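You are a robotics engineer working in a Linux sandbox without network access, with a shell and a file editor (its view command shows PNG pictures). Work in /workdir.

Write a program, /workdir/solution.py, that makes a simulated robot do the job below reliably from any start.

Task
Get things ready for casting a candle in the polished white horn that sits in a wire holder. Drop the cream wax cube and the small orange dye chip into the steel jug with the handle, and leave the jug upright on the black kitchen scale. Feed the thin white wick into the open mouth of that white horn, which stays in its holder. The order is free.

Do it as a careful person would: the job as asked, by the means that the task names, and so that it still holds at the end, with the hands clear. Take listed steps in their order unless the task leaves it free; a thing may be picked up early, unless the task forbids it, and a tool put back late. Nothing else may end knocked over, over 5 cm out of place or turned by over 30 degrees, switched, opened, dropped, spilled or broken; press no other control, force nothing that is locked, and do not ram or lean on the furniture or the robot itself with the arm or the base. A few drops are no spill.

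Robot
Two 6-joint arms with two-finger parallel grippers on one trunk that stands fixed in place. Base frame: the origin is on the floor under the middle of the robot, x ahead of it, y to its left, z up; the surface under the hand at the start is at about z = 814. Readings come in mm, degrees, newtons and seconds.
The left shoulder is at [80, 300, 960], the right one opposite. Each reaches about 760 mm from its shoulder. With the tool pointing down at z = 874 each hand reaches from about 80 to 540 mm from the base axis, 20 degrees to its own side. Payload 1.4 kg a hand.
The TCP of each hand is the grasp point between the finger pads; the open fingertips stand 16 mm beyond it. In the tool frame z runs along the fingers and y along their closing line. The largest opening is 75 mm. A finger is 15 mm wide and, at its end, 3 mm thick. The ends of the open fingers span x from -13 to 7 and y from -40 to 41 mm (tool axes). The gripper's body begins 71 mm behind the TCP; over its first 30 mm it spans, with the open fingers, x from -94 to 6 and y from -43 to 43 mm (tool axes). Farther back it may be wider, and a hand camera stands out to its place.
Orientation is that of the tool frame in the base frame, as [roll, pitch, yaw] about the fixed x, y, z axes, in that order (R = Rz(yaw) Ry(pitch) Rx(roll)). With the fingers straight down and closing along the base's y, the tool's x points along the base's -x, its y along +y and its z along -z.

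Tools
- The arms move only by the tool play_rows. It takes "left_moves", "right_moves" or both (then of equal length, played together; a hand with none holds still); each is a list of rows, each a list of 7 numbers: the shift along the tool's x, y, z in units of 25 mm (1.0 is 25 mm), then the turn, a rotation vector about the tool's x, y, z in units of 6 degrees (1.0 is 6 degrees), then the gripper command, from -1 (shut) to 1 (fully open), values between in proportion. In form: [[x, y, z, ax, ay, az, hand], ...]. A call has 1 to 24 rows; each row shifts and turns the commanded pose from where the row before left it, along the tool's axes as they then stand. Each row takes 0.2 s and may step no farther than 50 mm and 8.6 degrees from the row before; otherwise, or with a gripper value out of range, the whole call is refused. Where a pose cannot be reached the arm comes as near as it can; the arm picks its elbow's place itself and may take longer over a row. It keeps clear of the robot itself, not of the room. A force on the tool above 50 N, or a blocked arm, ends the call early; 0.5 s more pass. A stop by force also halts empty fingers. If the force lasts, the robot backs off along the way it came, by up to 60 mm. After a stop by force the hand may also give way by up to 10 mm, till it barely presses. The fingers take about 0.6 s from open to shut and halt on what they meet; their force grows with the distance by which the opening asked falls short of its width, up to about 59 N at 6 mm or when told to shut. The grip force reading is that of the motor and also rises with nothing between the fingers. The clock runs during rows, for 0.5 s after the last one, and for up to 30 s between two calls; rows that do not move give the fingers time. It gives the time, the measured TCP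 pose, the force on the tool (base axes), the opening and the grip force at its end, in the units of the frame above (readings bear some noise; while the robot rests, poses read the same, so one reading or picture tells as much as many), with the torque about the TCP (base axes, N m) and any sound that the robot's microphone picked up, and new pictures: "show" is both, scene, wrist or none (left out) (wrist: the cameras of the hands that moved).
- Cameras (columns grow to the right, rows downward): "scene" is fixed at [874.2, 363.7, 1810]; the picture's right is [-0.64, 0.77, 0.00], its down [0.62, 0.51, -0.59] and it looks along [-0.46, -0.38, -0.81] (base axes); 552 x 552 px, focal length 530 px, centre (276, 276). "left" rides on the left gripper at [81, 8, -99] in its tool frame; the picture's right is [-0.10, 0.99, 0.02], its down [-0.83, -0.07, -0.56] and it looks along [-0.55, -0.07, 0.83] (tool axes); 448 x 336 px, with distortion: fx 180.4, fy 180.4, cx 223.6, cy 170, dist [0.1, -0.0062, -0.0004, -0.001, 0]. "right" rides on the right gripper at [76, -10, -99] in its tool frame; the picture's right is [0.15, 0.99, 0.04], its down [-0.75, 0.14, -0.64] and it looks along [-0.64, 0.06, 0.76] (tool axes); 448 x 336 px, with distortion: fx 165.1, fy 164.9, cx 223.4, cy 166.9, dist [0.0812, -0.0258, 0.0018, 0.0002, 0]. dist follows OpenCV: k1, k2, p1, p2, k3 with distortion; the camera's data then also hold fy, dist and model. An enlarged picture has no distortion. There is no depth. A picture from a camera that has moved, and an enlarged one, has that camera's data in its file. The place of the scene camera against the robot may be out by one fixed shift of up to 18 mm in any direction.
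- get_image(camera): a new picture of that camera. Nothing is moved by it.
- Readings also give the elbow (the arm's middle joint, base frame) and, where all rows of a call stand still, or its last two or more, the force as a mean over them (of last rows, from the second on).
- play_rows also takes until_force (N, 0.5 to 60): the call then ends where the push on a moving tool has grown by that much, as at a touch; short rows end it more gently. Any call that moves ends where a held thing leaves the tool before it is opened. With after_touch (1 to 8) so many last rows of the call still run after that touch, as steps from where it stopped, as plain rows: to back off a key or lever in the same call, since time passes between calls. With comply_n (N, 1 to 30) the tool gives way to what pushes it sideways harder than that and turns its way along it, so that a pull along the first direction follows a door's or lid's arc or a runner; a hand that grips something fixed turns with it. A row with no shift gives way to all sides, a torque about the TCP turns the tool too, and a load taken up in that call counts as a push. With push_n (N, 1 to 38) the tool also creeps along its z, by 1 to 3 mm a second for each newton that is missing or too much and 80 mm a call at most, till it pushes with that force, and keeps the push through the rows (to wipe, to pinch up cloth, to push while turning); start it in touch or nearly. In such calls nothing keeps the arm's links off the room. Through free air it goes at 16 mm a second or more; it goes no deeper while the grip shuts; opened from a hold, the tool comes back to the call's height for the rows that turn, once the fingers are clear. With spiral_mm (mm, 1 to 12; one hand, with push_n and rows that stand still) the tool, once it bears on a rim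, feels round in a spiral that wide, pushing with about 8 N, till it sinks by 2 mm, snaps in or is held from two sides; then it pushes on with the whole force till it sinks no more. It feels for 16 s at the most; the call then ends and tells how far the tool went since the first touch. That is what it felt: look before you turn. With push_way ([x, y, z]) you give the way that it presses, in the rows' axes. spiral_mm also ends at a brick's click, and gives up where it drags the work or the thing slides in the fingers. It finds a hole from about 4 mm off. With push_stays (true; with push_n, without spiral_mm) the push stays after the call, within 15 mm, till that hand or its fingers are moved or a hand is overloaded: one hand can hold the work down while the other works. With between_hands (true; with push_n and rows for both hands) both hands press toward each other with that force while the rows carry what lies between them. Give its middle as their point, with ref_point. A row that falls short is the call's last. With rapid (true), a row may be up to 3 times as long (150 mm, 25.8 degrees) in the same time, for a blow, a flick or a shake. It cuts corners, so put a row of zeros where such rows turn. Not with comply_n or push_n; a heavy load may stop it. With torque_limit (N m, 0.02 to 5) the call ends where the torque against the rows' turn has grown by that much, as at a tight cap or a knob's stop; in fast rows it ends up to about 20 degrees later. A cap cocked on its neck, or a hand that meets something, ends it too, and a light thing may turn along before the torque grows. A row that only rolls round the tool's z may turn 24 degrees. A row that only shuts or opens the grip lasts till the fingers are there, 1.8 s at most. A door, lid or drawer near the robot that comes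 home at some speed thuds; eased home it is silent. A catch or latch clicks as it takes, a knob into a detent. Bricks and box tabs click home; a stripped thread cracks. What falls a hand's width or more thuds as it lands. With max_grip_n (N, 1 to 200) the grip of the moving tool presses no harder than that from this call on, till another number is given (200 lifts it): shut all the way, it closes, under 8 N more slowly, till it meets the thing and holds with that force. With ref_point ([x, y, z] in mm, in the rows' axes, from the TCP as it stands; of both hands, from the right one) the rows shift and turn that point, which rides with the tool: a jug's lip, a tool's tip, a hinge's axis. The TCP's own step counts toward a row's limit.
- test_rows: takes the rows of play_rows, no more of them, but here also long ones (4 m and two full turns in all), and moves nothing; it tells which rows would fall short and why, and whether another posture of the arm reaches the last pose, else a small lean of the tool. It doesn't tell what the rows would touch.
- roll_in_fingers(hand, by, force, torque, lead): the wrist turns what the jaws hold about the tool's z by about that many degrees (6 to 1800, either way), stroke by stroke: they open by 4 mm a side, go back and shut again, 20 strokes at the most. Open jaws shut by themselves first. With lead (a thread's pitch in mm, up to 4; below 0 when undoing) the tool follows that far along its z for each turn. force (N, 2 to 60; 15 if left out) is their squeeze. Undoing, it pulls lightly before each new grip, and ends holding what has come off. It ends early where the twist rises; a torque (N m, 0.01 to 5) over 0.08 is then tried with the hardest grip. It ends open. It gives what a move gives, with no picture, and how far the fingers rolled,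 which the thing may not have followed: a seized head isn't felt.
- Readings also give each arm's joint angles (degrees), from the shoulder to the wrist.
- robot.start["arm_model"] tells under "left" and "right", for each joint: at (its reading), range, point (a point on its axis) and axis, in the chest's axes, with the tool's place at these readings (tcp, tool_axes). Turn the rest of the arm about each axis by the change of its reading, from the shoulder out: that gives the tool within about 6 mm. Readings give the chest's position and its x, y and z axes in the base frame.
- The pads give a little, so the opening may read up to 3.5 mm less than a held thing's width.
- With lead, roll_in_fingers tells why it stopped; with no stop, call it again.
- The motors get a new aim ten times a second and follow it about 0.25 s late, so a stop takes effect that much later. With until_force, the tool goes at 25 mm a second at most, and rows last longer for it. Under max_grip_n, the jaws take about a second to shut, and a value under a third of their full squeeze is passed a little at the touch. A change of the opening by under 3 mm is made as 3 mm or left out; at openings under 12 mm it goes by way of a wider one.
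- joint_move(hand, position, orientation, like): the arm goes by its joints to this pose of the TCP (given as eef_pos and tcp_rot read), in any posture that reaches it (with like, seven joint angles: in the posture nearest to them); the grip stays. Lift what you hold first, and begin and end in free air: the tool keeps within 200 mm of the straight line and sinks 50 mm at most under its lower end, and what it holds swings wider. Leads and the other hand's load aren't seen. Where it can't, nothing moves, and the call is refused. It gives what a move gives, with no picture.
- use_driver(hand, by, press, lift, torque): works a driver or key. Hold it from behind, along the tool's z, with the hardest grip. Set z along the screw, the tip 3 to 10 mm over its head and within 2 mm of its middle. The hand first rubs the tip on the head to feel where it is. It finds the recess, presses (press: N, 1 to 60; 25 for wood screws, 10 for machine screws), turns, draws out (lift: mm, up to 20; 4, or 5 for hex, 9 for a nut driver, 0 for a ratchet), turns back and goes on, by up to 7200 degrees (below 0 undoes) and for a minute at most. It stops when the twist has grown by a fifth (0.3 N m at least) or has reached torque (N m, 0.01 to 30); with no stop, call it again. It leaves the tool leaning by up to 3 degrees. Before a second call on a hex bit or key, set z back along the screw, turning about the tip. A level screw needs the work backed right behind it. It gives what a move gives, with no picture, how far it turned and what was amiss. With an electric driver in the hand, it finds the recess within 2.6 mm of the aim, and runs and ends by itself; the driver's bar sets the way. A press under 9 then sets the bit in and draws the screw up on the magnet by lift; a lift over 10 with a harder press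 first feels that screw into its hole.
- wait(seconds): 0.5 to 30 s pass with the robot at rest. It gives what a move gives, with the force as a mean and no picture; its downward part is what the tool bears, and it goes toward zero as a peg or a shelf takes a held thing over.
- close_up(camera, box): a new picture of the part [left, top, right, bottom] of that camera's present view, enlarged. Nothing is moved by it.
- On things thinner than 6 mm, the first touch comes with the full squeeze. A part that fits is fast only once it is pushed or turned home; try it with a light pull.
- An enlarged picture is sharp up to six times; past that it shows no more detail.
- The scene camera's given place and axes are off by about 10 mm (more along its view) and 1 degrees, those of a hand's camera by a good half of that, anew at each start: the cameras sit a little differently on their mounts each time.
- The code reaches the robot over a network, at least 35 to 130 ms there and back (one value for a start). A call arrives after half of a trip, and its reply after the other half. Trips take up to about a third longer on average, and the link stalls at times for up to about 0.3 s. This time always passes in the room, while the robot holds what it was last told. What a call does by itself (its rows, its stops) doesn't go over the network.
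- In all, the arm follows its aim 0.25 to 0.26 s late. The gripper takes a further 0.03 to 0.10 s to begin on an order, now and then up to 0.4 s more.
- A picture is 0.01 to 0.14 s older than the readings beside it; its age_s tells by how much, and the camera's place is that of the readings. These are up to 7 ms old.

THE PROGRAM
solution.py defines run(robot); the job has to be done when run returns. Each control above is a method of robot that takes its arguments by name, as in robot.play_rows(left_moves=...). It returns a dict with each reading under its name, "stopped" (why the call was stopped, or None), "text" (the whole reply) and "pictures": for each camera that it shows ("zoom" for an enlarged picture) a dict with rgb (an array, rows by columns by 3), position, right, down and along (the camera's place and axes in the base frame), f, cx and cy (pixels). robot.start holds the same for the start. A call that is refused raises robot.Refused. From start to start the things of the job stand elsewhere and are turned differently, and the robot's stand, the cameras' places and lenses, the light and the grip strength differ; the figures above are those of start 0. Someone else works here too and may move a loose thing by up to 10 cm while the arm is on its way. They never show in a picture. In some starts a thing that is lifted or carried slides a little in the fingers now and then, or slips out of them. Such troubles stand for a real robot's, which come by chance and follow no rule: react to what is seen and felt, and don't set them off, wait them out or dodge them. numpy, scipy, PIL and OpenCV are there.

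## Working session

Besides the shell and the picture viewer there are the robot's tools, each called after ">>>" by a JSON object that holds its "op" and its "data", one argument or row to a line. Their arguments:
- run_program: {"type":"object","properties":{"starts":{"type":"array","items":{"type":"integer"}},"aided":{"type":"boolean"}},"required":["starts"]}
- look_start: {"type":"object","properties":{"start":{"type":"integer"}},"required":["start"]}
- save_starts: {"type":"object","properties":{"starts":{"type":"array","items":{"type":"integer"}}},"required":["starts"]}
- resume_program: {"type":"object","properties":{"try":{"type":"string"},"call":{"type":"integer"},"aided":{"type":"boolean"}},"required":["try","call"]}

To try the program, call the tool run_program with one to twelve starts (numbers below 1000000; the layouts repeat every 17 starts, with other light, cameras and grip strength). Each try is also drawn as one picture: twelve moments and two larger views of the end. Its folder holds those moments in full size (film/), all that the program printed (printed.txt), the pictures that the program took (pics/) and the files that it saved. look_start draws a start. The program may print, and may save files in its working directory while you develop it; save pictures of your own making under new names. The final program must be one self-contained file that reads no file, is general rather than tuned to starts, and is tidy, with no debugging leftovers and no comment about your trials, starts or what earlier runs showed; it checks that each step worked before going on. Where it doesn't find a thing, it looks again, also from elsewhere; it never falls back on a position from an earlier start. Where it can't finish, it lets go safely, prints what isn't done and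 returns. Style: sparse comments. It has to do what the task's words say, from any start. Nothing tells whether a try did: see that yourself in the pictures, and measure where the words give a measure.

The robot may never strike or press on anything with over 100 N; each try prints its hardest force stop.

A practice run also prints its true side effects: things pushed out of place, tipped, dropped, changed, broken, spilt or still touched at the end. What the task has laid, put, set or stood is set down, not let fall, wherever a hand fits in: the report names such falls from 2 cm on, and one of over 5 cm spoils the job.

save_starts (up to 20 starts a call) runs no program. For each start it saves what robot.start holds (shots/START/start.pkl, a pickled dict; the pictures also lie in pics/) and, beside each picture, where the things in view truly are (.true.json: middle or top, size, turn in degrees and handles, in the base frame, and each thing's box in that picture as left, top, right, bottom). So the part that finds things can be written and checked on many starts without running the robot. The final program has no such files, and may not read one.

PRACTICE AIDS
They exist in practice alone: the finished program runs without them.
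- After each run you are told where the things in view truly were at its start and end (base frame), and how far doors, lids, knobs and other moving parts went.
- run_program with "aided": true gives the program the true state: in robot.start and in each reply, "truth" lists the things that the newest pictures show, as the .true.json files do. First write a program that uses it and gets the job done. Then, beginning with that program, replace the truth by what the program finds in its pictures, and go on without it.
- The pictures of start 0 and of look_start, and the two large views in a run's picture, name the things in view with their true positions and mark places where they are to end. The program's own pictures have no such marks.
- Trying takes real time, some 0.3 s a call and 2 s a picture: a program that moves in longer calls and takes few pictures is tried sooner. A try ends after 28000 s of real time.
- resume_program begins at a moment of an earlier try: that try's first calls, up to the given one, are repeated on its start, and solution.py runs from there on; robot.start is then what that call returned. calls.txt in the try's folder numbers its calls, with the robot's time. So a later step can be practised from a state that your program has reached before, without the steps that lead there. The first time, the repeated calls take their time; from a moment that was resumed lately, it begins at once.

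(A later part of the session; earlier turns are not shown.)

```bash
cd /workdir && cat src/d_find.py
```

```text
# ---------------------------------------------------------------- finding things

PALE, ORANGE, WARM, CREAM = (0.1, 0.5, 0.4), (1.0, -0.7, -0.3), (1.3, 0.2, -0.5), (-1.0, 2.0, 0.0)
BITS = {"wax cube": Thing(size=np.array([28.3, 28.3, 24.5]), mix=PALE, outline=CREAM, low=0.15, high=0.75),
        "dye chip": Thing(size=np.array([14.0, 14.0, 9.6]), mix=ORANGE, outline=ORANGE, low=0.08, high=0.45)}
WICK_LENGTH, JUG_HEIGHT, JUG_RIM, HORN_HEIGHT, HORN_LIP = 102.0, 125.0, 39.0, 228.0, 25.0
SCALE_SIZE = np.array([208.0, 160.0, 17.0])
JUG_HANDLE = np.array([[42, 0, -24], [60, 0, -20], [80, 0, -28], [87, 0, -47], [78, 0, -72], [50, 0, -88]], float)


def sharpest(views, point):
    """The sharpest picture of a point from each stance."""
    return list({v.stance: v for v in sorted(views, key=lambda v: v.f) if v.sees(point).mean() > 0.5}.values())


def plane_layers(images, grid, z, slope=0.2):
    """For each stance, its images as they would lie on the plane at z, and where that is seen."""
    layers = {}
    for view in sorted(images, key=lambda v: v.f):
        layer, seen = grid.lay(view, images[view], z, slope)
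        under, before = layers.get(view.stance, (0, False))
        layers[view.stance] = np.where(seen if layer.ndim == 2 else seen[..., None], layer, under), seen | before
    return layers


def overlay(images, grid, z, slope=0.2):
    total, count = np.zeros((2,) + grid.shape, np.float32)
    for layer, seen in plane_layers(images, grid, z, slope).values():
        total += layer
        count += seen
    return total / np.maximum(count, 1), count


def peaks(score, apart, most):
    top = (score == cv2.dilate(score, np.ones((2 * int(apart) + 1,) * 2))) & (score > max(0.35 * score.max(), 1e-4))
    return np.argwhere(top)[np.argsort(-score[top])][:most]


def climb(score, x, steps, rounds=9, tries=120):
    """Local search for the best x; score takes a batch."""
    dice = np.random.default_rng(0)
    x, steps = np.array(x, float), np.array(steps, float)
    mean = x
    for _ in range(rounds):
        batch = np.vstack([x, mean, mean + dice.normal(size=(tries, len(x))) * steps])
        values = score(batch)
        elite = batch[np.argsort(-values)[:tries // 10]]
        x, mean, steps = elite[0], elite[:tries // 20].mean(0), 0.3 * steps + 0.65 * elite.std(0)
    return x, float(values.max())


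def cross_section(view, image, points, along, width):
    """The image left of, on and right of curves through points, and where that is in sight."""
    uv = view.project(points)
    side = across(view.project(points + along) - uv) * width
    return (*sample(image, np.stack([uv + side, uv, uv - side])), sample(view.free, uv, cv2.INTER_NEAREST) > 0)


def thin_bright(view, mix, mm):
    size = view.pixel_mm(view.on_plane(view.c, 900.0)) if view.camera == "scene" else 400.0 / view.f
    image = blur(view.against_wood(mix), 0.6)
    return np.tanh(cv2.morphologyEx(image, cv2.MORPH_TOPHAT, disc(max(mm / size, 2))) ** 2 / 0.04)


class Ridges:
    """Scores curves in space by how well they lie on thin bright lines in the pictures."""

    def __init__(self, views, near, mix, mm, faint=0.15, darkest=-9.0):
        self.layers, self.faint = [], faint
        for view in sharpest(views, near):
            width = max(mm / float(view.pixel_mm(near).mean()), 1.8)
            self.layers.append((view, blur(np.maximum(view.against_wood(mix), darkest), width / 3.5), width))

    def each(self, points, along):
        out = []
        for view, image, width in self.layers:
            left, on, right, seen = cross_section(view, image, points, along, width)
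            ridge = on - (left + right) / 2 - 0.35 * abs(left - right)
            out.append((np.tanh(np.maximum(ridge, -0.02) / self.faint) * seen, seen))
        return np.array(out).reshape((-1, 2) + points.shape[:-1]).swapaxes(0, 1)

    def __call__(self, points, along):
        ridge, seen = self.each(points, along)
        return ridge.sum((0, -1)) / (seen.sum((0, -1)) + 0.3 * points.shape[-2])


class TableTop:
    def __init__(self, views, z):
        self.z, self.grid = z, Grid((160, -1100), (1300, 1100), 4.0)
        share, count = overlay({v: v.wood.astype(np.float32) for v in views}, self.grid, z)
        wood = cv2.morphologyEx(((share > 0.7) & (count > 1)).astype(np.uint8), cv2.MORPH_OPEN, disc(4))
        if not wood.any():
            raise Trouble("the table is not in sight")
        labels, _ = ndimage.label(cv2.dilate(wood, disc(8)))
        areas = np.bincount(labels[wood > 0])
        main = wood * (areas[labels] > 0.15 * areas.max())
        self.corners = self.grid.place(cv2.convexHull(cv2.findNonZero(main))[:, 0], z)[:, :2]

    def depth(self, points):
        """How far inside the table's edge the points are."""
        inward = across(self.corners - np.roll(self.corners, -1, 0))
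        return (np.asarray(points)[..., :2] @ inward.T - (self.corners * inward).sum(1)).min(-1)


def bit_likeness(view, kind):
    return np.clip((view.against_wood(kind.mix) - kind.low) / (kind.high - kind.low), 0, 1)


def fit_bit(views, kind, at, table, reach=3.0):
    """Fits a block that stands on the table to its outline in the pictures."""
    layers = []
    for view in sharpest(views, at):
        width = max(2.2 / view.pixel_mm(at), 1.4)
        layers.append((view, blur(view.against_wood(kind.outline), width / 2), width))

    def score(batch):
        axes = np.stack([level(batch[:, 2]), level(batch[:, 2] + 90), np.tile(UP, (len(batch), 1))], 1)
        half = axes * batch[:, 3:, None] / 2
        centre = np.c_[batch[:, :2], table + batch[:, 5] / 2]
        total, weight = 0.0, 1e-6
        for view, image, width in layers:
            outward = np.cross(unit(centre - view.eye)[:, None], axes)
            middles = np.sign(outward @ axes.swapaxes(1, 2)) @ half
            edges = middles[:, :, None] + half[:, :, None] * span(0.7, 0.35)[:, None]
            along = np.concatenate([axes, -axes], 1)[:, :, None]
            out, _, within, seen = cross_section(view, image, centre[:, None, None] + np.hstack([edges, -edges]),
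                                                 along, width)
            length = np.tile(norm(outward), 2)[..., None] / max(view.pixel_mm(at), 0.5)
            total += (np.tanh((within - out) / kind.high) * seen * length).sum((1, 2))
            weight += ((0.75 * seen + 0.25) * length).sum((1, 2))
        sizes = np.sort(batch[:, 3:]) / np.sort(kind.size)
        return total / weight - 0.5 * (sizes.mean(1) - 1) ** 2 - 2 * sizes.var(1)

    starts = np.array([np.r_[at[:2], yaw, kind.size] for yaw in range(0, 90, 10)])
    x, fit = climb(score, starts[score(starts).argmax()], np.r_[reach, reach, 20, 1.0, 1.0, 1.2], 11)
    face = np.r_[x[:2], table + x[5]] + lattice([-0.3, 0, 0.3], [-0.3, 0, 0.3], [0]) * x[3:] @ turn(2, x[2]).T
    likeness = np.median([sample(bit_likeness(view, kind), view.project(face)).mean() for view, _, _ in layers] or [0])
    return Thing(at=np.r_[x[:2], table + x[5] / 2], yaw=x[2], size=x[3:], fit=fit * min(likeness / 0.6, 1.0))


def best_of(things, least):
    return max((t for t in things if t and t.fit > least), key=lambda t: t.fit, default=None)


def find_bit(views, kind, grid, allowed, table, on_wood=True):
    z = table + 0.75 * kind.size[2]
    like, count = overlay({v: bit_likeness(v, kind) for v in views}, grid, z)
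    wood, _ = overlay({v: v.wood.astype(np.float32) for v in views}, grid, table)
    r = kind.size[0] / 2 / grid.step
    around = cv2.blur(wood if on_wood else 1 - like, (int(2 * r + 24 / grid.step),) * 2)
    score = (blur(like ** 2, 0.45 * r) - blur(like ** 2, 1.6 * r)) * count / (count + 1) * allowed
    fits = []
    for i, j in peaks(score * np.minimum(around, 0.4), 2 * r, 7):
        fits.append(fit_bit(views, kind, grid.place((j, i), z), table))
        fits[-1].fit *= min(around[i, j] / (0.55 - 0.008 * kind.size[0]), 1.0)
    return fits


def wick_line(ridges, foot, tip, part=np.linspace(0.12, 0.95, 22)):
    along = (tip - foot)[..., None, :]
    return ridges(foot[..., None, :] + along * part[:, None], unit(along))


def fit_standing_wick(views, foot, enough=2.4):
    """Each camera may be out by a few millimetres, and one alone does not count for much."""
    ridges = Ridges(views, foot + np.outer([30, 65, 90], UP), CREAM, 3.3, darkest=-0.1)
    moves = lattice(span(9, 0.75), span(9, 0.75), [0]).reshape(25, 25, 3)
    heights = WICK_LENGTH * np.r_[np.linspace(0.12, 0.95, 22), np.linspace(1.15, 1.35, 6), np.linspace(-0.35, -0.15, 6)]
    ridge, seen = ridges.each(foot + moves[:, :, None] + np.outer(heights, UP), UP)
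    lines = ridge[..., :22].mean(-1) - np.maximum(ridge[..., 22:].mean(-1) - 0.1, 0)
    slack = -0.015 * norm(moves[None, 7:-7, 7:-7]) ** 2
    score = ndimage.grey_dilation(lines, structure=slack).sum(0) / max(seen[:, 12, 12, :22].mean(-1).sum(), enough)
    i, j = np.unravel_index((score - 0.001 * norm(moves) ** 2).argmax(), score.shape)
    return Thing(at=foot + moves[i, j], tip=foot + moves[i, j] + WICK_LENGTH * UP, upright=True, fit=score[i, j])


def find_standing_wick(views, grid, allowed, table):
    images = {v: cv2.dilate(thin_bright(v, PALE, 4.0), disc(1)) for v in views}
    layers = [overlay(images, grid, table + h) for h in range(12, 95, 13)]
    score = np.mean([np.sqrt(share * count / (count + 1)) for share, count in layers], 0) ** 2 * allowed
    return [fit_standing_wick(views, grid.place((j, i), table)) for i, j in peaks(score, 10 / grid.step, 5)]


def fit_held_wick(views, tool, grip, end):
    """Where a wick has slid to in the fingers: its gripped point and its lower end, in the tool's axes."""
    turns, slides, length = span(50, 1.0), span(12, 0.75), norm(end - grip)
    way, aside = (level(heading((end - grip)[::-2]) + turns + a)[:, None, None, [1, 2, 0]] for a in (0, 90))
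    starts = grip + aside * slides[:, None, None]
    cord, tab = (apply(tool, starts + way * at[:, None]) for at in (np.linspace(16, length - 6, 24), length + span(5, 1)))
    score = -0.03 * abs(turns)[:, None] ** 0.5 - 0.002 * slides ** 2
    for view in views:
        bright = Ridges([view], cord[50, 16], CREAM, 3.5, 0.08, -0.1).each(cord, way @ tool[:3, :3].T)[0]
        dark = Ridges([view], cord[50, 16], np.negative(PALE), 3.5).each(tab, aside @ tool[:3, :3].T)[0]
        side_on = abs(unit(view.eye - tool[:3, 3]) @ tool[:3, 1])
        match = bright.sum(0).mean(-1) ** 2 + 0.6 * (side_on > 0.75) * blur(dark.sum(0).max(-1), 1.5)
        slack = -0.015 * side_on ** 2 * (span(7, 1.0)[:, None] ** 2 + 0.5 * span(9, 0.75) ** 2)
        score = score + ndimage.grey_dilation(match, structure=slack) * np.clip(4 * side_on - 0.6, 0, 1)
    i, j = np.unravel_index(score.argmax(), score.shape)
    return Thing(grip=starts[i, j, 0], end=starts[i, j, 0] + way[i, 0, 0] * length, fit=score[i, j])


def ring_spots(views, mix, grid, allowed, heights, radius, most):
    """Places where a thin bright level ring may lie."""
    images = {v: thin_bright(v, mix, 4.5) for v in views}
    r = norm(lattice(*[span(radius + 14, grid.step)] * 2))
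    ring, halo = np.exp(-((r - radius) / 3.0) ** 2), np.exp(-((r - radius) / 9.0) ** 2)
    kernel = (ring / ring.sum() - 0.8 * halo / halo.sum()).reshape(int(len(r) ** 0.5), -1).astype(np.float32)
    scores = []
    for z in heights:
        share, count = overlay(images, grid, z, 0.1)
        scores.append(cv2.filter2D(np.minimum(share * count / (count + 1), 0.6) ** 2, -1, kernel) * allowed)
    scores = np.array(scores)
    return [grid.place((j, i), heights[scores[:, i, j].argmax()])
            for i, j in peaks(scores.max(0), 15 / grid.step, most)]


def jug_rim(batch):
    """Rims for rows of x, y, z, the handle's heading and radius."""
    around = np.arange(-177.0, 180, 6)
    spout = np.minimum(1 / np.cos(np.radians(np.maximum(38 - abs(around), 0))), 1.22)
    rim = level(batch[:, 3:4] + 180 + around) * (batch[:, 4:5] * spout)[..., None]
    return batch[:, None, :3] + rim, unit(np.roll(rim, -1, 1) - np.roll(rim, 1, 1))


def fit_jug(views, at, yaw=0.0, radius=JUG_RIM, height=3.0, trust=0.0):
    near = at + radius * level(np.arange(0.0, 360, 60))
    rough, fine = Ridges(views, near, PALE, 6.0), Ridges(views, near, PALE, 3.5)
    x, _ = climb(lambda b: rough(*jug_rim(b)), np.r_[at, yaw, radius], [3, 3, height, 0, height / 3], 8)
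    turned = x + np.outer(np.arange(0, 360, 6), np.eye(5)[3])
    handles = x[:3] + level(turned[:, 3:4]) * JUG_HANDLE[1:5, :1] + JUG_HANDLE[1:5, 2:] * UP
    wood = [sample(np.float32(v.wood) * v.free, v.project(handles)).mean(1) for v in sharpest(views, near)]
    score = rough(*jug_rim(turned)) - 0.15 * sum(wood) / max(len(wood), 1) + trust * level(turned[:, 3]) @ level(yaw)
    x = turned[score.argmax()]
    x, fit = climb(lambda b: fine(*jug_rim(b)), x, [1.5, 1.5, height / 2, 6, height / 4], 8)
    return Thing(at=x[:3], yaw=wrap(x[3]), radius=x[4], fit=fit)


def find_jug(views, grid, allowed, table):
    heights = table + JUG_HEIGHT + np.arange(-12, 32, 4.0)
    return [fit_jug(views, at) for at in ring_spots(views, PALE, grid, allowed, heights, JUG_RIM, 3)]


def fit_mouth(views, at, reach=5.0):
    """Fits the lip of the horn and the outline of its upper end."""
    around, down = level(np.arange(0.0, 360, 12)), -np.arange(4.0, 40, 5)[:, None] * UP
    views, x = sharpest(views, at - [[0, 0, 0], [0, 0, 20]]), np.r_[at, HORN_LIP]
    for mm, steps in ((6.0, [reach, reach, reach, 0.3]), (1.6, [2, 2, 2, 0.6])):
        widths = [max(mm / v.pixel_mm(at), 1.0) for v in views]
        images = [blur(v.against_wood(WARM), w / 2) for v, w in zip(views, widths)]

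        def score(batch):
            centre, lip, total, weight = batch[:, None, :3], batch[:, 3:, None], np.zeros(len(batch)), 60.0
            for view, image, width in zip(views, images, widths):
                away = level(heading(at - view.eye))
                far, side = around[around @ away > 0], np.cross(away, UP)
                points = np.hstack([(lip - 2.2) * around, (lip + 2.2) * far, (lip + 2) * side + down,
                                    down - (lip + 2) * side])
                along = np.vstack([np.cross(around, UP), np.cross(UP, far), 0 * down + UP, 0 * down - UP])
                out, _, within, seen = cross_section(view, image, centre + points, along, width)
                trust = seen * np.clip(1.2 / view.pixel_mm(at), 0.3, 1.5)
                total += (np.tanh(np.maximum(within - out, -0.03) / 0.2) * trust).sum(1)
                weight += trust.sum(1)
            return total / weight - 0.003 * (batch[:, 3] - HORN_LIP) ** 2

        x, fit = climb(score, x, steps, 8)
    return Thing(at=x[:3], radius=x[3], fit=fit)


def find_mouth(views, grid, allowed, table):
    pale = {v: np.clip(v.against_wood(PALE) / 0.25, 0, 1) for v in views}
    layers = [overlay(pale, grid, table + HORN_HEIGHT - d, 0.1) for d in (15, 25, 35, 70, 85)]
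    body = np.mean([share * count / (count + 1) * (count > 2) for share, count in layers], 0) ** 3
    score = (blur(body, 8 / grid.step) - blur(body, 40 / grid.step)) * allowed
    fits = [fit_mouth(views, grid.place((j, i), table + HORN_HEIGHT), 8.0) for i, j in peaks(score, 30 / grid.step, 4)]
    for mouth in fits:
        below = mouth.at + lattice([-10, 0, 10], [-10, 0, 10], [-15, -30, -45, -70])
        mouth.fit *= np.median([np.median(sample(pale[v], v.project(below))) for v in sharpest(views, below)] or [0.0])
    return fits


def scale_outline(inset=0.0):
    long, wide = SCALE_SIZE[:2] / 2 - inset
    points = [(long * s, y, 0) for s in (1, -1) for y in span(56, 8)]
    points += [(x, wide * s, 0) for s in (1, -1) for x in span(80, 8)]
    along = [(0, s, 0) for s in (1, -1) for _ in span(56, 8)] + [(-s, 0, 0) for s in (1, -1) for _ in span(80, 8)]
    return np.array(points), np.array(along, float)


def fit_scale(views, at, yaw, lit=1.0):
    outline, along = scale_outline()
    x = np.r_[at[:2], yaw, 1.0]
    for mm, steps in ((9.0, [5, 5, 3, 0.02]), (4.0, [2, 2, 1, 0.01])):
        layers = []
        for view in sharpest(views, at + outline @ turn(2, yaw).T):
            width = max(mm / view.pixel_mm(at), 1.5)
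            layers.append((view, blur(view.wood.astype(np.float32), width / 2), width))

        def score(batch):
            axes = np.stack([level(batch[:, 2]), level(batch[:, 2] + 90)], 1)
            points = np.c_[batch[:, :2], np.full(len(batch), at[2])][:, None] + outline[:, :2] @ axes * batch[:, 3:, None]
            ways = along[:, :2] @ axes
            total, weight = np.zeros(len(batch)), 0.3 * len(outline)
            for view, image, width in layers:
                facing = (np.cross(ways, UP) * (view.eye - points)).sum(2) > 0
                out, _, within, seen = cross_section(view, image, points - 10 * facing[..., None] * UP, ways, width)
                total += ((out - within) * seen).sum(1)
                weight += seen.sum(1)
            return total / weight

        x, fit = climb(score, x, steps, 7, 80)
    return scale_at(np.r_[x[:2], at[2]], x[2], fit, lit)


def scale_at(centre, yaw, fit, lit):
    return Thing(at=centre, yaw=wrap(yaw), pan=centre + 17 * level(yaw), lit=lit, fit=fit * lit)


def by_display(views, scale):
    """Tells the scale's ends apart by its lit display."""
    lit = []
    for yaw in (scale.yaw, scale.yaw + 180):
        display = scale.at + lattice([-86, -80, -74], span(24, 6), [0]) @ turn(2, yaw).T
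        lit.append(np.median([np.percentile(sample(v.tone, v.project(display)), 70)
                              - np.median(sample(v.tone, v.project(display + 32 * level(yaw))))
                              for v in sharpest(views, display)] or [0.0]))
    return scale_at(scale.at, scale.yaw + 180 * np.argmax(lit), scale.fit, np.clip(max(lit) / 0.4, 0.3, 1))


def find_scale(views, grid, allowed, table):
    z = table + SCALE_SIZE[2]
    black = {v: (~v.wood * np.where(v.against_wood((1, 0, 0)) < -0.1, 1.0, 0.4)).astype(np.float32) for v in views}
    share, _ = overlay(black, grid, z)
    offsets = span(150, grid.step)
    xy = lattice(offsets, offsets).reshape(len(offsets), -1, 2)
    yaws, scores = np.arange(-90, 90, 7.5), []
    for yaw in yaws:
        beyond = (abs(xy @ turn(2, yaw)[:2, :2]) - SCALE_SIZE[:2] / 2).max(2)
        within, border = beyond < -4, (beyond > 8) & (beyond < 28)
        scores.append(cv2.filter2D(share, -1, np.float32(within / within.sum() - border / border.sum())) * allowed)
    scores = np.array(scores)
    return [by_display(views, fit_scale(views, grid.place((j, i), z), yaws[scores[:, i, j].argmax()]))
            for i, j in peaks(scores.max(0), 60 / grid.step, 2)]


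LEAST_FIT = {"wax cube": 0.37, "dye chip": 0.38, "wick": 0.56, "jug": 0.32, "horn": 0.24, "scale": 0.28}


def candidates(name, views, top, scale=None, near=None, reach=130):
    """Fits of a thing anywhere on the table, or within reach of a place."""
    step = 4.0 if name == "scale" else 2.0
    if near is None:
        grid = Grid(WORK_LOW, WORK_HIGH, step)
        allowed = top.depth(grid.xy) > 0
    else:
        grid = Grid(near - reach - 38 * step, near + reach + 38 * step, step)
        allowed = (top.depth(grid.xy) > 0) & (norm(grid.xy - near[:2]) < reach)
    if name in BITS:
        found = find_bit(views, BITS[name], grid, allowed, top.z)
        if scale:
            allowed &= box_distance(grid.points(scale.at[2]), scale.at, scale.yaw, SCALE_SIZE) < 0
            found += find_bit(views, BITS[name], grid, allowed, scale.at[2], on_wood=False)
        return found
    finder = {"wick": find_standing_wick, "jug": find_jug, "horn": find_mouth, "scale": find_scale}[name]
    return finder(views, grid, allowed, top.z)


def refit(name, views, thing):
    """Fits a thing anew where it was last seen."""
    if name in BITS:
        return fit_bit(views, BITS[name], thing.at, thing.at[2] - thing.size[2] / 2)
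    if name == "wick":
        return fit_standing_wick(views, thing.at, 1.7)
    if name == "jug":
        return fit_jug(views, thing.at, thing.yaw, thing.radius, 1.5 * (len(views) > 2), 0.04)
    return fit_mouth(views, thing.at, 3.0) if name == "horn" else fit_scale(views, thing.at, thing.yaw, thing.lit)
```

```bash
cd /workdir && cat src/e_room.py src/g_plan.py; cat dev/tail.py dev/fault.py dev/mk.sh dev/mkf.sh
```

```text
# ---------------------------------------------------------------- what is in the way

def middle_value(layers, seen):
    ranked = np.sort(np.where(seen[..., None], layers, 9.0), 0)
    return np.take_along_axis(ranked, (np.maximum(seen.sum(0) - 1, 0) // 2)[None, ..., None], 0)[0]


def bare_table(views, top, flat):
    """For each stance, a map of the top: 1 where something hides it, 2 where it shows."""
    images = {v: blur(v.against_wood(), max(v.f / (900 if v.camera == "scene" else 330), 0.3)) for v in views}
    by_stance = plane_layers(images, top.grid, top.z)
    layers, seen = (np.array(part) for part in zip(*by_stance.values()))
    seen &= top.depth(top.grid.xy) > 0
    for limit in (0.5, 0.3):
        usual = middle_value(layers, seen)
        for layer, sight in zip(layers, seen):
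            near = np.float32(sight & (norm(layer - usual) < limit))
            layer -= cv2.blur((layer - usual) * near[..., None], (51, 51)) / (cv2.blur(near, (51, 51)) + 0.02)[..., None]
    usual = middle_value(layers, seen)
    light = (layers - usual).mean(-1)
    same = seen & (np.hypot(light / 0.2, norm(layers - usual - light[..., None]) / 0.1) < 1)
    shade = usual.mean(-1)
    wood = (abs(shade) < 0.45) & (norm(usual - shade[..., None]) < 0.2)
    same &= flat | (cv2.morphologyEx(np.uint8(wood), cv2.MORPH_CLOSE, disc(2)) > 0)
    return dict(zip(by_stance, np.uint8(seen) + (same & (same.sum(0) > 1))))


def relief(views, grid, top, scale):
    """Heights of what stands on the table: the space through which no camera sees the bare top."""
    flat = box_distance(top.grid.points(scale.at[2]), scale.at, scale.yaw, SCALE_SIZE) < 0 if scale else False
    maps, heights = bare_table(views, top, flat), np.arange(0.0, 260, grid.step)
    filled = [np.zeros(grid.shape)]
    for height in heights[1:]:
        points, votes, shows = grid.points(top.z + height), 0, 0
        for stance, sight in maps.items():
            eye, weight = stance.T[:3, 3], 2 if stance.camera == "scene" else 1
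            if eye[2] > top.z + height + 20:
                behind = eye + (points - eye) * (eye[2] - top.z) / (eye[2] - top.z - height)
                code = sample(sight, top.grid.cell(behind), cv2.INTER_NEAREST)
                votes, shows = votes + weight * (code > 0), shows + weight * (code > 1)
        solid = np.uint8((votes >= 3) & (shows <= 0.26 * votes) & (top.depth(grid.xy) > 0))
        solid = cv2.dilate(cv2.morphologyEx(solid, cv2.MORPH_OPEN, disc(1)), disc(1))
        filled.append(np.where(solid, 1.0, -0.6))
    return heights[np.cumsum(filled, 0).argmax(0)]


def jug_frame(jug):
    return frame(turn(2, jug.yaw), jug.at)


def jug_balls():
    foot = np.c_[41 * level(np.arange(0.0, 360, 24)) + (8 - JUG_HEIGHT) * UP, np.full(15, 8.0)]
    return np.vstack([foot, [[0, 0, -20, 44], [0, 0, -50, 46], [0, 0, -76, 49]], np.c_[JUG_HANDLE, np.full(6, 11.0)]])


def wick_balls(foot, tip):
    return np.c_[np.linspace(foot, tip, 9), np.r_[7.0, np.full(8, 2.0)]]


def thing_distance(name, thing, points):
    if name in BITS:
        return box_distance(points, thing.at, thing.yaw, thing.size)
    if name == "scale":
        return box_distance(points, thing.at - SCALE_SIZE[2] / 2 * UP, thing.yaw, SCALE_SIZE)
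    if name == "wick":
        return rod_distance(points, np.array([thing.at, thing.tip])) - 4
    if name == "jug":
        p = apply(inverse(jug_frame(thing)), points)
        wall = norm(p[..., :2]) - thing.radius + np.clip(p[..., 2], -100, 0) / 10
        return np.min([np.hypot(wall, np.maximum(p[..., 2], 0)) - 1, norm(p + [43, 0, 4]) - 6,
                       rod_distance(p, JUG_HANDLE) - 8], 0)
    out, above = norm((points - thing.at)[..., :2]), points[..., 2] - thing.at[2]
    return np.minimum(np.hypot(out - thing.radius, np.maximum(above, 0)) - 2,
                      np.hypot(np.maximum(out - 42, 0), np.maximum(above + 42, 0)))


class Room:
    """The things of the job, each by its shape, and everything else as a field of distances."""

    def __init__(self):
        self.top, self.field, self.things = None, None, {}
        self.grid = Grid(WORK_LOW, WORK_HIGH, 5.0)

    def chart(self, views):
        heights = relief(views, self.grid, self.top, self.things.get("scale"))
        for name, thing in self.things.items():
            out = norm(self.grid.xy - thing.at[:2])
            if name == "horn":
                heights = np.minimum(heights, np.where(out < 62, 25, np.where(out < 130, HORN_HEIGHT - 40, 999)))
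            elif name == "jug":
                heights[(out < 78) | (thing_distance(name, thing, self.grid.points(thing.at[2] - 30)) < 22)] = 0
            else:
                heights[thing_distance(name, thing, self.grid.points(self.top.z + 3)) < 14] = 0
        levels = np.arange(0, 300, self.grid.step)
        free = levels >= heights[..., None]
        free[0, 0, 0] = False
        self.field = (ndimage.distance_transform_edt(free) - ndimage.distance_transform_edt(~free)) * self.grid.step

    def distance(self, points, without=()):
        cells = (points - np.r_[self.grid.low, self.top.z]) / self.grid.step
        within = np.clip(cells, 0, np.array(self.field.shape) - 1)
        least = ndimage.map_coordinates(self.field, np.moveaxis(within, -1, 0), order=1)
        least += norm(cells - within) * self.grid.step
        for name, thing in self.things.items():
            if name not in without:
                least = np.minimum(least, thing_distance(name, thing, points))
        return least

    def hide_tall_things(self, view, name, point):
        """Blanks out the jug and the horn where they stand between a camera and a point."""
        ring = level(np.arange(0.0, 360, 30))
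        for other, upper, lower, height in (("jug", 39, 48, JUG_HEIGHT), ("horn", 26, 18, 80)):
            thing = self.things.get(other)
            if thing and other != name and (point is None or norm(thing.at - view.eye) < norm(point - view.eye)):
                view.hide(apply(inverse(view.T), thing.at + np.vstack([upper * ring, lower * ring - height * UP])), 0)
        return view


# ---------------------------------------------------------------- choosing grips and ways

def finger_balls():
    balls = []
    for z in (14, 7, 0, -8, -17, -28, -40, -54):
        thick, back = (np.interp(-z, -FINGER[:, 0], FINGER[:, k]) for k in (1, 2))
        r = max(thick / 2, 2.0)
        balls += [(x, s * r, z, r) for s in (1, -1) for x in np.linspace(back + r, FINGER_FACE - r, 3 + (z < 1))]
    return np.array(balls)


FINGER_BALLS = finger_balls()
BODY_BALLS = np.vstack([lattice([-76, -44, -12], [-40, -14, 14, 40], [-83], [20]),
                        [[-44, 0, -122, 38], [20, 0, -118, 12], [50, 0, -116, 12]]])
DRAWN_UP = np.array([0.0, 0.0, 68.0, 82.0, 0.0, 0.0])
WICK_GRIP, RIM_GRIP, JUG_TAPER = np.array([0.0, 0.0, 4.0]), np.array([0.0, 0.0, 6.0]), 4.5


def perch(hand, swing, tilt, out, yaw):
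    """The highest pose at a place over the table; angles count toward the hand's own side."""
    place = (arm_root(hand) + out * level(SIDE[hand] * swing)) * [1, 1, 0]
    poses = (frame(tool_axes(SIDE[hand] * yaw, tilt), place + z * UP) for z in range(1250, 900, -5))
    return next(q for q in (solve_arm(hand, T) for T in poses) if q is not None)


def placed(R, point, at):
    """The pose with axes R that brings a point of the tool to a place."""
    return frame(R, at - R @ point)


def carried(balls, T):
    return np.c_[apply(T, balls[:, :3]), balls[:, 3]]


def strain(path):
    slack = np.minimum(np.array(path) - JOINT_LOW, JOINT_HIGH - np.array(path)).min(0)
    return 0.3 * np.maximum([8, 8, 20, 6, 15, 10] - slack, 0).sum()


def crowding(room, want):
    return 30 * (max(want - room, 0) / want) ** 2 + 4 * max(4 - room, 0)


class Planner:
    def __init__(self, rig, room):
        self.rig, self.room, self.cal = rig, room, rig.cal

    def balls(self, hand, path, opening, load=None):
        """Balls that fill an arm along a path: first those that may come down to the table, then the rest."""
        low = FINGER_BALLS + np.outer(np.sign(FINGER_BALLS[:, 1]), [0, opening / 2, 0, 0])
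        low = low if load is None else np.vstack([load, low])
        on_tool = np.vstack([low, BODY_BALLS, np.r_[self.cal.mount[hand][:3, 3] + [7, 0, -9], 22]])
        out = []
        for q in path:
            chain, T = arm_chain(hand, q + self.cal.offsets(hand, q))
            links = between(chain, np.arange(4), np.r_[0.6, 0.8, np.linspace(1, 2, 8), 2.5, 3])
            out.append(np.vstack([carried(on_tool, T), np.c_[links, np.full(len(links), 38.0)]]))
        return np.array(out) + np.r_[self.cal.root_shift(hand), 0], len(low)

    def clearance(self, hand, path, opening, without=(), load=None):
        balls, low = self.balls(hand, path, opening, load)
        room = self.room.distance(balls[..., :3], without)
        over_table = balls[..., 2] - self.room.top.z + 30 * (np.arange(balls.shape[1]) < low)
        other = self.balls(OTHER[hand], [self.rig.arms[OTHER[hand]].goal], WIDEST)[0][0, ::3]
        apart = (norm(balls[:, ::2, None, :3] - other[:, :3]) - other[:, 3] - balls[:, ::2, 3:]).min((1, 2))
        return np.minimum((np.minimum(room, over_table) - balls[..., 3]).min(1), apart - 15)

    def cheapest(self, options, without=(), want=24.0):
        """The option whose poses are best reached with most room around the arm."""
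        reachable, best = [], None
        for option in options:
            option.path = []
            for T in option.poses:
                option.path.append(self.cal.joints(option.hand, T, 2.0))
                if option.path[-1] is None:
                    break
            else:
                option.cost += strain(option.path)
                reachable.append(option)
        for option in sorted(reachable, key=lambda o: o.cost):
            if best and option.cost >= best.cost:
                break
            option.room = self.clearance(option.hand, option.path, option.opening, without,
                                         getattr(option, "load", None)).min()
            option.cost += crowding(option.room, want)
            if option.room > -2 and (not best or option.cost < best.cost):
                best = option
        return best

    def route(self, hand, goal, opening, load=None):
        """Waypoints through free air, raised or drawn in as far as needed."""
        def detours(q):
            drawn = np.r_[q[0], DRAWN_UP[1:]]
            return [q, q - [0, 7, 0, 0, 0, 0], q - [0, 18, 0, 0, 0, 0], (q + drawn) / 2, drawn]

        start, best = self.rig.arms[hand].goal, (np.inf, None)
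        ways = [evenly(hand, [start, a, b, goal], 18.0) for a in detours(start) for b in detours(goal)]
        for way in sorted(ways, key=len):
            if len(way) >= best[0]:
                break
            room = self.clearance(hand, way, opening, (), load)
            cost = len(way) + (np.maximum(40 - room, 0) ** 2 / 80 + 4 * np.maximum(12 - room, 0)).sum()
            if load is not None:
                over = self.room.top.depth([self.cal.tool(hand, q)[:3, 3] for q in way])
                cost += np.clip(1 - over / 110, 0, 1.5).sum() * 4
            best = min(best, (cost, way), key=lambda pair: pair[0])
        return best[1][1:]

    def drop(self, hand, jug, point, opening):
        options, toward = [], heading(jug.at - arm_root(hand))
        for off, tilt, depth in lattice(span(45, 15), np.arange(10, 80, 6), [6, -6, -16]):
            T = placed(tool_axes(toward + off, tilt), point, jug.at - depth * UP)
            options.append(Thing(hand=hand, poses=[T, shifted(T, 25 * UP), shifted(T, 60 * UP)], opening=opening,
                                 cost=0.03 * abs(off) + 0.12 * abs(tilt - 22) + 0.6 * (6 - depth)))
        return self.cheapest(options, want=11.0)

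    def bit_grip(self, name):
        bit, options = self.room.things[name], []
        for hand in HANDS:
            drop = self.drop(hand, self.room.things["jug"], np.array([0, 0, 8.0]), bit.size[1] + 10)
            toward, height = heading(bit.at - arm_root(hand)), bit.size[2]
            for face, skew, tilt, lean in lattice(range(4), [0, -14, 14], np.arange(0, 46, 7.5), [0, -14, 14]):
                yaw, width = bit.yaw + 90 * face + skew, bit.size[int(face + 1) % 2]
                if not drop or abs(wrap(yaw - toward)) > 105:
                    continue
                for gap in (12, 6):
                    opening = width * (1 + abs(skew) / 70) + 2 * gap
                    T = placed(tool_axes(yaw, tilt, lean), [tilt / 12 - height / 12, 0, 16 - 0.45 * height], bit.at)
                    tips = apply(T, lattice([-7, 7], [-opening / 2, opening / 2], [FINGER_TIP]))
                    T[2, 3] += bit.at[2] - height / 3 - 1 - tips[:, 2].min()
                    cost = (drop.cost + 0.03 * abs(wrap(yaw - toward)) + 0.12 * abs(tilt - 10) + 0.4 * abs(skew)
                            + 9 * abs(lean) / height + 12 - gap)
                    options.append(Thing(hand=hand, poses=[shifted(T, z * UP) for z in (0, height + 14, 65, 95)],
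                                         opening=opening, width=width, cost=cost))
        return self.cheapest(options, (name,))

    def feed(self, hand, grip, end):
        """Poses that lead the lower end of a held wick into the horn, deepest first."""
        mouth, options = self.room.things["horn"].at, []
        toward, length = heading(mouth - arm_root(hand)), norm(end - grip)
        for off, tilt in lattice(span(40, 10), np.arange(30, 112, 4)):
            R = tool_axes(toward + off, tilt)
            way = R @ unit(end - grip)
            slant = np.degrees(np.arccos(np.clip(-way[2], -1, 1)))
            for above in (21, 28, 36) if slant < 42 else ():
                sunk = min(length + above / way[2], 30 / max(norm(way[:2]), 0.01))
                entry = mouth - 0.55 * sunk * way * [1, 1, 0]
                places = [entry + sunk * way, mouth - 12 * UP, mouth + 14 * UP, mouth + 36 * UP]
                wish = unit(level(toward) * 0.2 - UP)
                cost = 0.04 * abs(off) + 25 * norm(way - wish) + 0.25 * max(62 - sunk, 0)
                if sunk > 18:
                    options.append(Thing(hand=hand, poses=[placed(R, end, p) for p in places], opening=16, cost=cost))
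        return self.cheapest(options, ("wick",), 11.0)

    def wick_grip(self):
        wick, options, feeds = self.room.things["wick"], [], {}
        at = wick.tip + 17 * unit(wick.at - wick.tip)
        for hand in HANDS:
            toward = heading(at - arm_root(hand))
            for tilt, off, opening in lattice(np.arange(36, 72, 5.5), span(60, 10), [40, 26]):
                R = tool_axes(toward + off, tilt)
                T = placed(R, WICK_GRIP, at)
                if (hand, tilt) not in feeds:
                    feeds[hand, tilt] = self.feed(hand, WICK_GRIP, apply(inverse(T), wick.at))
                if feeds[hand, tilt]:
                    back = -level(toward + off)
                    ways = (0, 60 * UP, 22 * back + 20 * UP, 40 * back + 75 * UP)
                    options.append(Thing(hand=hand, poses=[shifted(T, ways[k]) for k in (0, 2, 1, 3)], opening=opening,
                                         cost=feeds[hand, tilt].cost + 0.04 * abs(off) + 0.3 * (40 - opening)))
        return self.cheapest(options, ("wick",))

    def setting(self, hand, side, tilt, rim, radius):
        """The best pose to hold a jug by one side of its rim when that is at a place."""
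        options, toward = [], heading(rim - arm_root(hand))
        for yaw in toward + span(40, 10):
            T = placed(tool_axes(yaw, tilt, side * JUG_TAPER), RIM_GRIP, rim + radius * level(yaw + 90 * side) - 12 * UP)
            options.append(Thing(hand=hand, poses=[T, shifted(T, 45 * UP)], opening=30, cost=0.03 * abs(yaw - toward)))
        return self.cheapest(options, ("jug",))

    def jug_grip(self, spot):
        """A pinch on the rim from which the jug can be stood on a spot."""
        jug, options, settings = self.room.things["jug"], [], {}
        for hand in HANDS:
            toward = heading(jug.at - arm_root(hand))
            for around, half, side, tilt in lattice(np.arange(34, 140, 8), [1, -1], [1, -1], np.arange(12, 70, 6)):
                yaw = half * around - 90 * side
                off = wrap(jug.yaw + yaw - toward)
                if abs(off) > 85:
                    continue
                if (hand, side, tilt) not in settings:
                    settings[hand, side, tilt] = self.setting(hand, side, tilt, spot + JUG_HEIGHT * UP, jug.radius)
                if settings[hand, side, tilt]:
                    pinch = jug.radius * level(half * around) - 12 * UP
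                    T = jug_frame(jug) @ placed(tool_axes(yaw, tilt, side * JUG_TAPER), RIM_GRIP, pinch)
                    cost = settings[hand, side, tilt].cost + 0.04 * abs(off) + 0.2 * abs(tilt - 20) + 0.06 * abs(around - 80)
                    options.append(Thing(hand=hand, poses=[shifted(T, z * UP) for z in (0, 40, 20, 70)], opening=30, cost=cost))
        return self.cheapest(options, want=11.0)

    def carry(self, hand, hold, rim):
        """A low way for the jug, which sits in the tool at hold, to over the place of its rim."""
        start, options = self.rig.goal(hand) @ hold, []
        load, way = carried(jug_balls(), hold), (rim - start[:3, 3]) * [1, 1, 0]
        facing = heading(self.rig.goal(hand)[:3, 1]) - 90
        t = np.linspace(0, 1, int(norm(way) / 25) + 3)
        for off, bow, lift in lattice(span(40, 20), span(120, 40), [42, 60, 90, 170]):
            swing = wrap(heading(rim - arm_root(hand)) + off - facing)
            places = start[:3, 3] + np.outer(t, way) + np.outer(4 * t * (1 - t), bow * np.cross(UP, unit(way)))
            places[:, 2] = self.room.top.z + JUG_HEIGHT + lift
            poses = [frame(turn(2, heading(start[:, 0]) + swing * s), p) @ inverse(hold) for s, p in zip(t, places)]
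            edge = np.maximum(90 - self.room.top.depth(places), 0).mean()
            options.append(Thing(hand=hand, poses=poses, opening=8, load=load,
                                 cost=0.03 * abs(off) + 0.04 * abs(bow) + 0.25 * (lift - 42) + 0.5 * edge))
        return self.cheapest(options, ("scale",), 26.0)

    def relay_spots(self):
        """Free places on the table on the way from the jug to the scale, the nearest to the scale first."""
        jug, pan = self.room.things["jug"].at, self.room.things["scale"].pan
        spots = Grid(WORK_LOW, WORK_HIGH, 20.0).points(self.room.top.z).reshape(-1, 3)
        foot = spots[:, None] + np.vstack([30 * level(np.arange(0.0, 360, 45)), [0, 0, 0]]) + 5 * UP
        free = (self.room.distance(foot, ("jug",)).min(1) > 35) & (self.room.top.depth(spots) > 100)
        spots = spots[free & (norm((spots - pan)[:, :2]) < norm((jug - pan)[:2]) - 60)]
        return spots[np.argsort(norm(spots - pan) + 0.7 * norm(spots - jug))][:15:5]

    def jug_move(self):
        """A grip that brings the jug to the scale or, failing that, to a place on the way."""
        for relay in [None, *self.relay_spots()]:
            grip = self.jug_grip(self.room.things["scale"].pan if relay is None else relay)
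            if grip:
                grip.relay = relay
                return grip
        return None


# ======== dev logging
import pickle, time, traceback, functools
np.set_printoptions(precision=1, suppress=True, linewidth=220)
DEV = Thing(log=None, T={}, pics=[], tag='start', job=None, depth=0, hook=None)
TN = {"wax cube": "wax cube", "dye chip": "dye chip", "wick": "tabbed wick", "jug": "big wax jug", "horn": "polished horn", "scale": "kitchen scale"}
def log(*a):
    print(f"{DEV.job.rig.now['time_s']:6.1f}" if DEV.job else '', ' ' * DEV.depth, *a, file=DEV.log, flush=True)
def true_at(name):
    t = DEV.T.get(TN[name])
    if not t: return None
    c = np.array(t['centre'])
    if name in ('jug', 'horn'):
        c = c - level(t['yaw']) * (t['size'][0] - t['size'][1]) / 2; c[2] = t['foot_top_z'][1]
    if name == 'scale': c[2] = t['foot_top_z'][1]
    return c
def err(name, t):
    if not t: return 'None'
    c = true_at(name); at = (t.at + t.tip) / 2 if name == 'wick' else t.at
    y = ''
    if c is not None and name in (*BITS, 'jug'): y = f" dyaw {wrap(t.yaw - DEV.T[TN[name]]['yaw'], 90 if name in BITS else 360):.0f}"
    return f"{t.at} fit {t.fit:.2f}" + ('' if c is None else f' err {at - c}{y}') + (f' size {t.size}' if name in BITS else '')
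def opt(o):
    if not o: return 'NONE'
    R = o.poses[0]; tilt = np.degrees(np.arccos(-R[2, 2])); yaw = heading(R[:3, 1]) - 90
    return f"{o.hand} at {R[:3,3]} t{tilt:.0f} off{wrap(yaw-heading(R[:3,3]-arm_root(o.hand))):.0f} o{o.opening:.0f} room{o.room:.0f} cost{o.cost:.0f}"
class Spy:
    def __init__(s, robot):
        s.r = robot; s.start = robot.start; s.Refused = robot.Refused; s.now = robot.start; s.n = 0
        s.keep(robot.start, None, None)
    def keep(s, r, cam, box):
        for t in r.get('truth') or []:
            if t['name'] != 'polished horn' or t['name'] not in DEV.T or norm(np.subtract(t['centre'], DEV.T[t['name']]['centre'])) < 110: DEV.T[t['name']] = t
        for c, p in (r.get('pictures') or {}).items():
            p = dict(p); p.update(cam=cam or c, box=box, tag=DEV.tag, truth=dict(DEV.T), call=s.n, now={k: v for k, v in s.now.items() if k not in ('pictures', 'truth')})
            p['rgb'] = cv2.imencode('.png', np.ascontiguousarray(p['rgb'], np.uint8))[1]
            DEV.pics.append(p)
    def get_image(s, camera): s.n += 1; r = s.r.get_image(camera=camera); s.keep(r, camera, None); return r
    def close_up(s, camera, box): s.n += 1; r = s.r.close_up(camera=camera, box=box); s.keep(r, camera, box); return r
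    def wait(s, **k): s.n += 1; s.now = s.r.wait(**k); return s.now
    def play_rows(s, **k):
        s.n += 1; s.now = r = s.r.play_rows(**k)
        extra = [l for l in r['text'].split('\n') if not l.startswith(('left_', 'right_', 'chest', 'time_s', 'left joints', 'right joints'))]
        if extra: log('!! call', s.n, extra)
        return r
def spy(owner, fn, after=None, before=None):
    f = owner[fn] if isinstance(owner, dict) else getattr(owner, fn)
    @functools.wraps(f)
    def g(*a, **k):
        if before: before(*a, **k)
        DEV.depth += 1
        try: r = f(*a, **k)
        finally: DEV.depth -= 1
        if after: after(r, *a, **k)
        return r
    if isinstance(owner, dict): owner[fn] = g
    else: setattr(owner, fn, g)
def tag(t): DEV.tag = t; log('==', t, 'call', DEV.job.rig.robot.n, 'pic', len(DEV.pics))
def cams(views): return ''.join(v.camera[0] for v in views) if len(views) < 9 else len(views)
for _f in ('drop_in', 'feed_wick', 'stand_jug'): spy(Job, _f, before=lambda s, n: tag(n))
spy(Job, 'sweep', before=lambda s, *a: tag('survey'))
spy(Job, 'back_off', before=lambda s: (tag('back'), log(traceback.format_exc(limit=-2)[-400:] if sys.exc_info()[0] else '')))
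spy(Job, 'choose', lambda r, s, n, *a: log('choose', n, opt(r)))
spy(Job, 'travel', lambda r, s, h, q, *a, **k: abs(q - perch(h, *PARKED)).max() > .1 and log('travel', h, s.rig.tool(h)[:3, 3], 'lag', s.rig.tool(h)[:3, 3] - s.rig.goal(h)[:3, 3], 'open', s.rig.opening(h)))
spy(Calibration, 'solve', lambda r, s: log('solve', round(r), 'table', round(s.table, 1), DEV.T.get('wax cube', {}).get('foot_top_z'), 'L', s.x[13:19], 'R', s.x[28:34]))
spy(globals(), 'candidates', lambda r, n, v, *a, **k: log('cands', n, cams(v), ' | '.join(err(n, t) for t in sorted(r, key=lambda t: -t.fit)[:2])))
spy(globals(), 'refit', lambda r, n, v, *a, **k: log('refit', n, cams(v), 'pic', len(DEV.pics), err(n, r)))
def _held(r, v, tool, grip, end):
    t = DEV.T.get('tabbed wick'); c = apply(tool, r.end + 51 * unit(r.grip - r.end)); c0 = apply(tool, end + 51 * unit(grip - end))
    log('held wick', cams(v), 'pic', len(DEV.pics), f'fit {r.fit:.2f}', 'dgrip', r.grip - grip, 'dend', r.end - end, *(('err', c - t['centre'], 'nominal', c0 - t['centre']) if t else ()))
spy(globals(), 'fit_held_wick', _held)
spy(Rig, 'settle', lambda r, s, h, *a, **k: log('settle', r, 'F', s.now[h + '_ft_force'], 'open', s.opening(h)))
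spy(Rig, 'jaws', lambda r, s, h, mm, **k: log('jaws', round(mm), '->', r, s.now[h + '_finger_force'], 'call', s.robot.n))
spy(Planner, 'carry', lambda r, *a: log('carry', opt(r)))
for _f in ('feed', 'drop'): spy(Planner, _f, lambda r, *a, _f=_f: DEV.job.held and log(_f, opt(r)))
spy(Planner, 'route', lambda r, s, h, q, o, load=None: (lambda c: c.min() < 14 and log('TIGHT route', len(r), c.min().round(), c.argmin()))(s.clearance(h, r, o, (), load)))
spy(Job, '__init__', lambda r, s, robot: setattr(DEV, 'job', s))
import sys
_run = run
def run(robot):
    DEV.log = open('log.txt', 'w'); t0 = time.process_time()
    try: _run(Spy(robot))
    except Exception: log(traceback.format_exc()); print('CRASH', traceback.format_exc()[-300:])
    finally:
        log('cpu', round(time.process_time() - t0), 'pics', len(DEV.pics)); pickle.dump(DEV.pics, open('log.pkl', 'wb'))


# ======== dev fault injection (practice only)
FAULT = dict(only=None, drop=('wick',), times=1)
#CONF
_play = Spy.play_rows
def _fplay(s, **k):
    job = DEV.job; g = job and job.held
    if not hasattr(s, 'cmd'):
        s.cmd = {h: pose_of(s.start, h) for h in HANDS}; s.dice = np.random.default_rng(int(abs(s.start['left_eef_pos'][0] * 977 + s.start['right_eef_pos'][1] * 131)) + FAULT.get('seed', 0))
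        s.left = {n: FAULT['times'] for n in FAULT['drop']}; s.g = None
    def go(**k):
        r = _play(s, **k)
        for h in HANDS:
            for row in k.get(h + '_moves', []): s.cmd[h] = s.cmd[h] @ from_twist(np.multiply(row[:6], [25, 25, 25, 6, 6, 6]))
            if r['stopped'] and h + '_moves' in k: s.cmd[h] = pose_of(r, h)
        return r
    if g and s.left.get(g.name) and g.hand + '_moves' in k:
        h, key = g.hand, g.hand + '_moves'
        if s.g is not g:
            goal = job.things[{'wick': 'horn', 'jug': 'scale'}.get(g.name, 'jug')].at
            s.g, s.p0, s.at = g, s.cmd[h][:3, 3].copy(), 30 + s.dice.uniform(*FAULT.get('part', (0, 0.85))) ** FAULT.get('pow', 2) * norm(goal - s.cmd[h][:3, 3])
        T = s.cmd[h]
        for i, row in enumerate(k[key]):
            T = T @ from_twist(np.multiply(row[:6], [25, 25, 25, 6, 6, 6]))
            if norm(T[:3, 3] - s.p0) > s.at:
                s.left[g.name] -= 1; go(**{key: k[key][:i + 1]})
                go(**{key: [[0] * 6 + [min(2 * (s.now[h + '_opening'] + 16) / 75 - 1, 1)]] * 3}); r = go(**{key: [[0] * 6 + [-1]] * 2})
                r = dict(go(**{key: rows_between(s.cmd[h], pose_of(r, h), -1.0)})); P = s.cmd[h]
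                r[h + '_eef_pos'], r[h + '_tcp_rot'] = list(P[:3, 3]), list(Rotation.from_matrix(P[:3, :3]).as_euler('xyz', degrees=True))
                log('FAULT dropped', g.name, 'at', T[:3, 3]); r['stopped'] = 'TEST drop ' + g.name
                return r
    return go(**k)
Spy.play_rows = _fplay
if FAULT['only']:
    for _n in list(STEPS):
        if _n not in FAULT['only']: del STEPS[_n]
#!/bin/bash
cd /workdir; cat src/*.py > solution.py; for f in "$@"; do cat dev/$f.py >> solution.py; done; python -c "import solution" && wc -l solution.py; rm -rf __pycache__
#!/bin/bash
# mkf.sh "only=('wick',), drop=('wick',)"
cd /workdir; dev/mk.sh tail fault; sed -i "s/^#CONF/FAULT.update($1)/" solution.py; grep -n '^FAULT' solution.py
```

```bash
cd /workdir && dev/mk.sh tail && grep -c FAULT solution.py; ls runs | tail -5; df -h /workdir | tail -1
```

```text
1966 solution.py
0
012_start29
012_start30
012_start31
012_start32
012_start33
/dev/vda        252G  7.1G   75G   9% /
```

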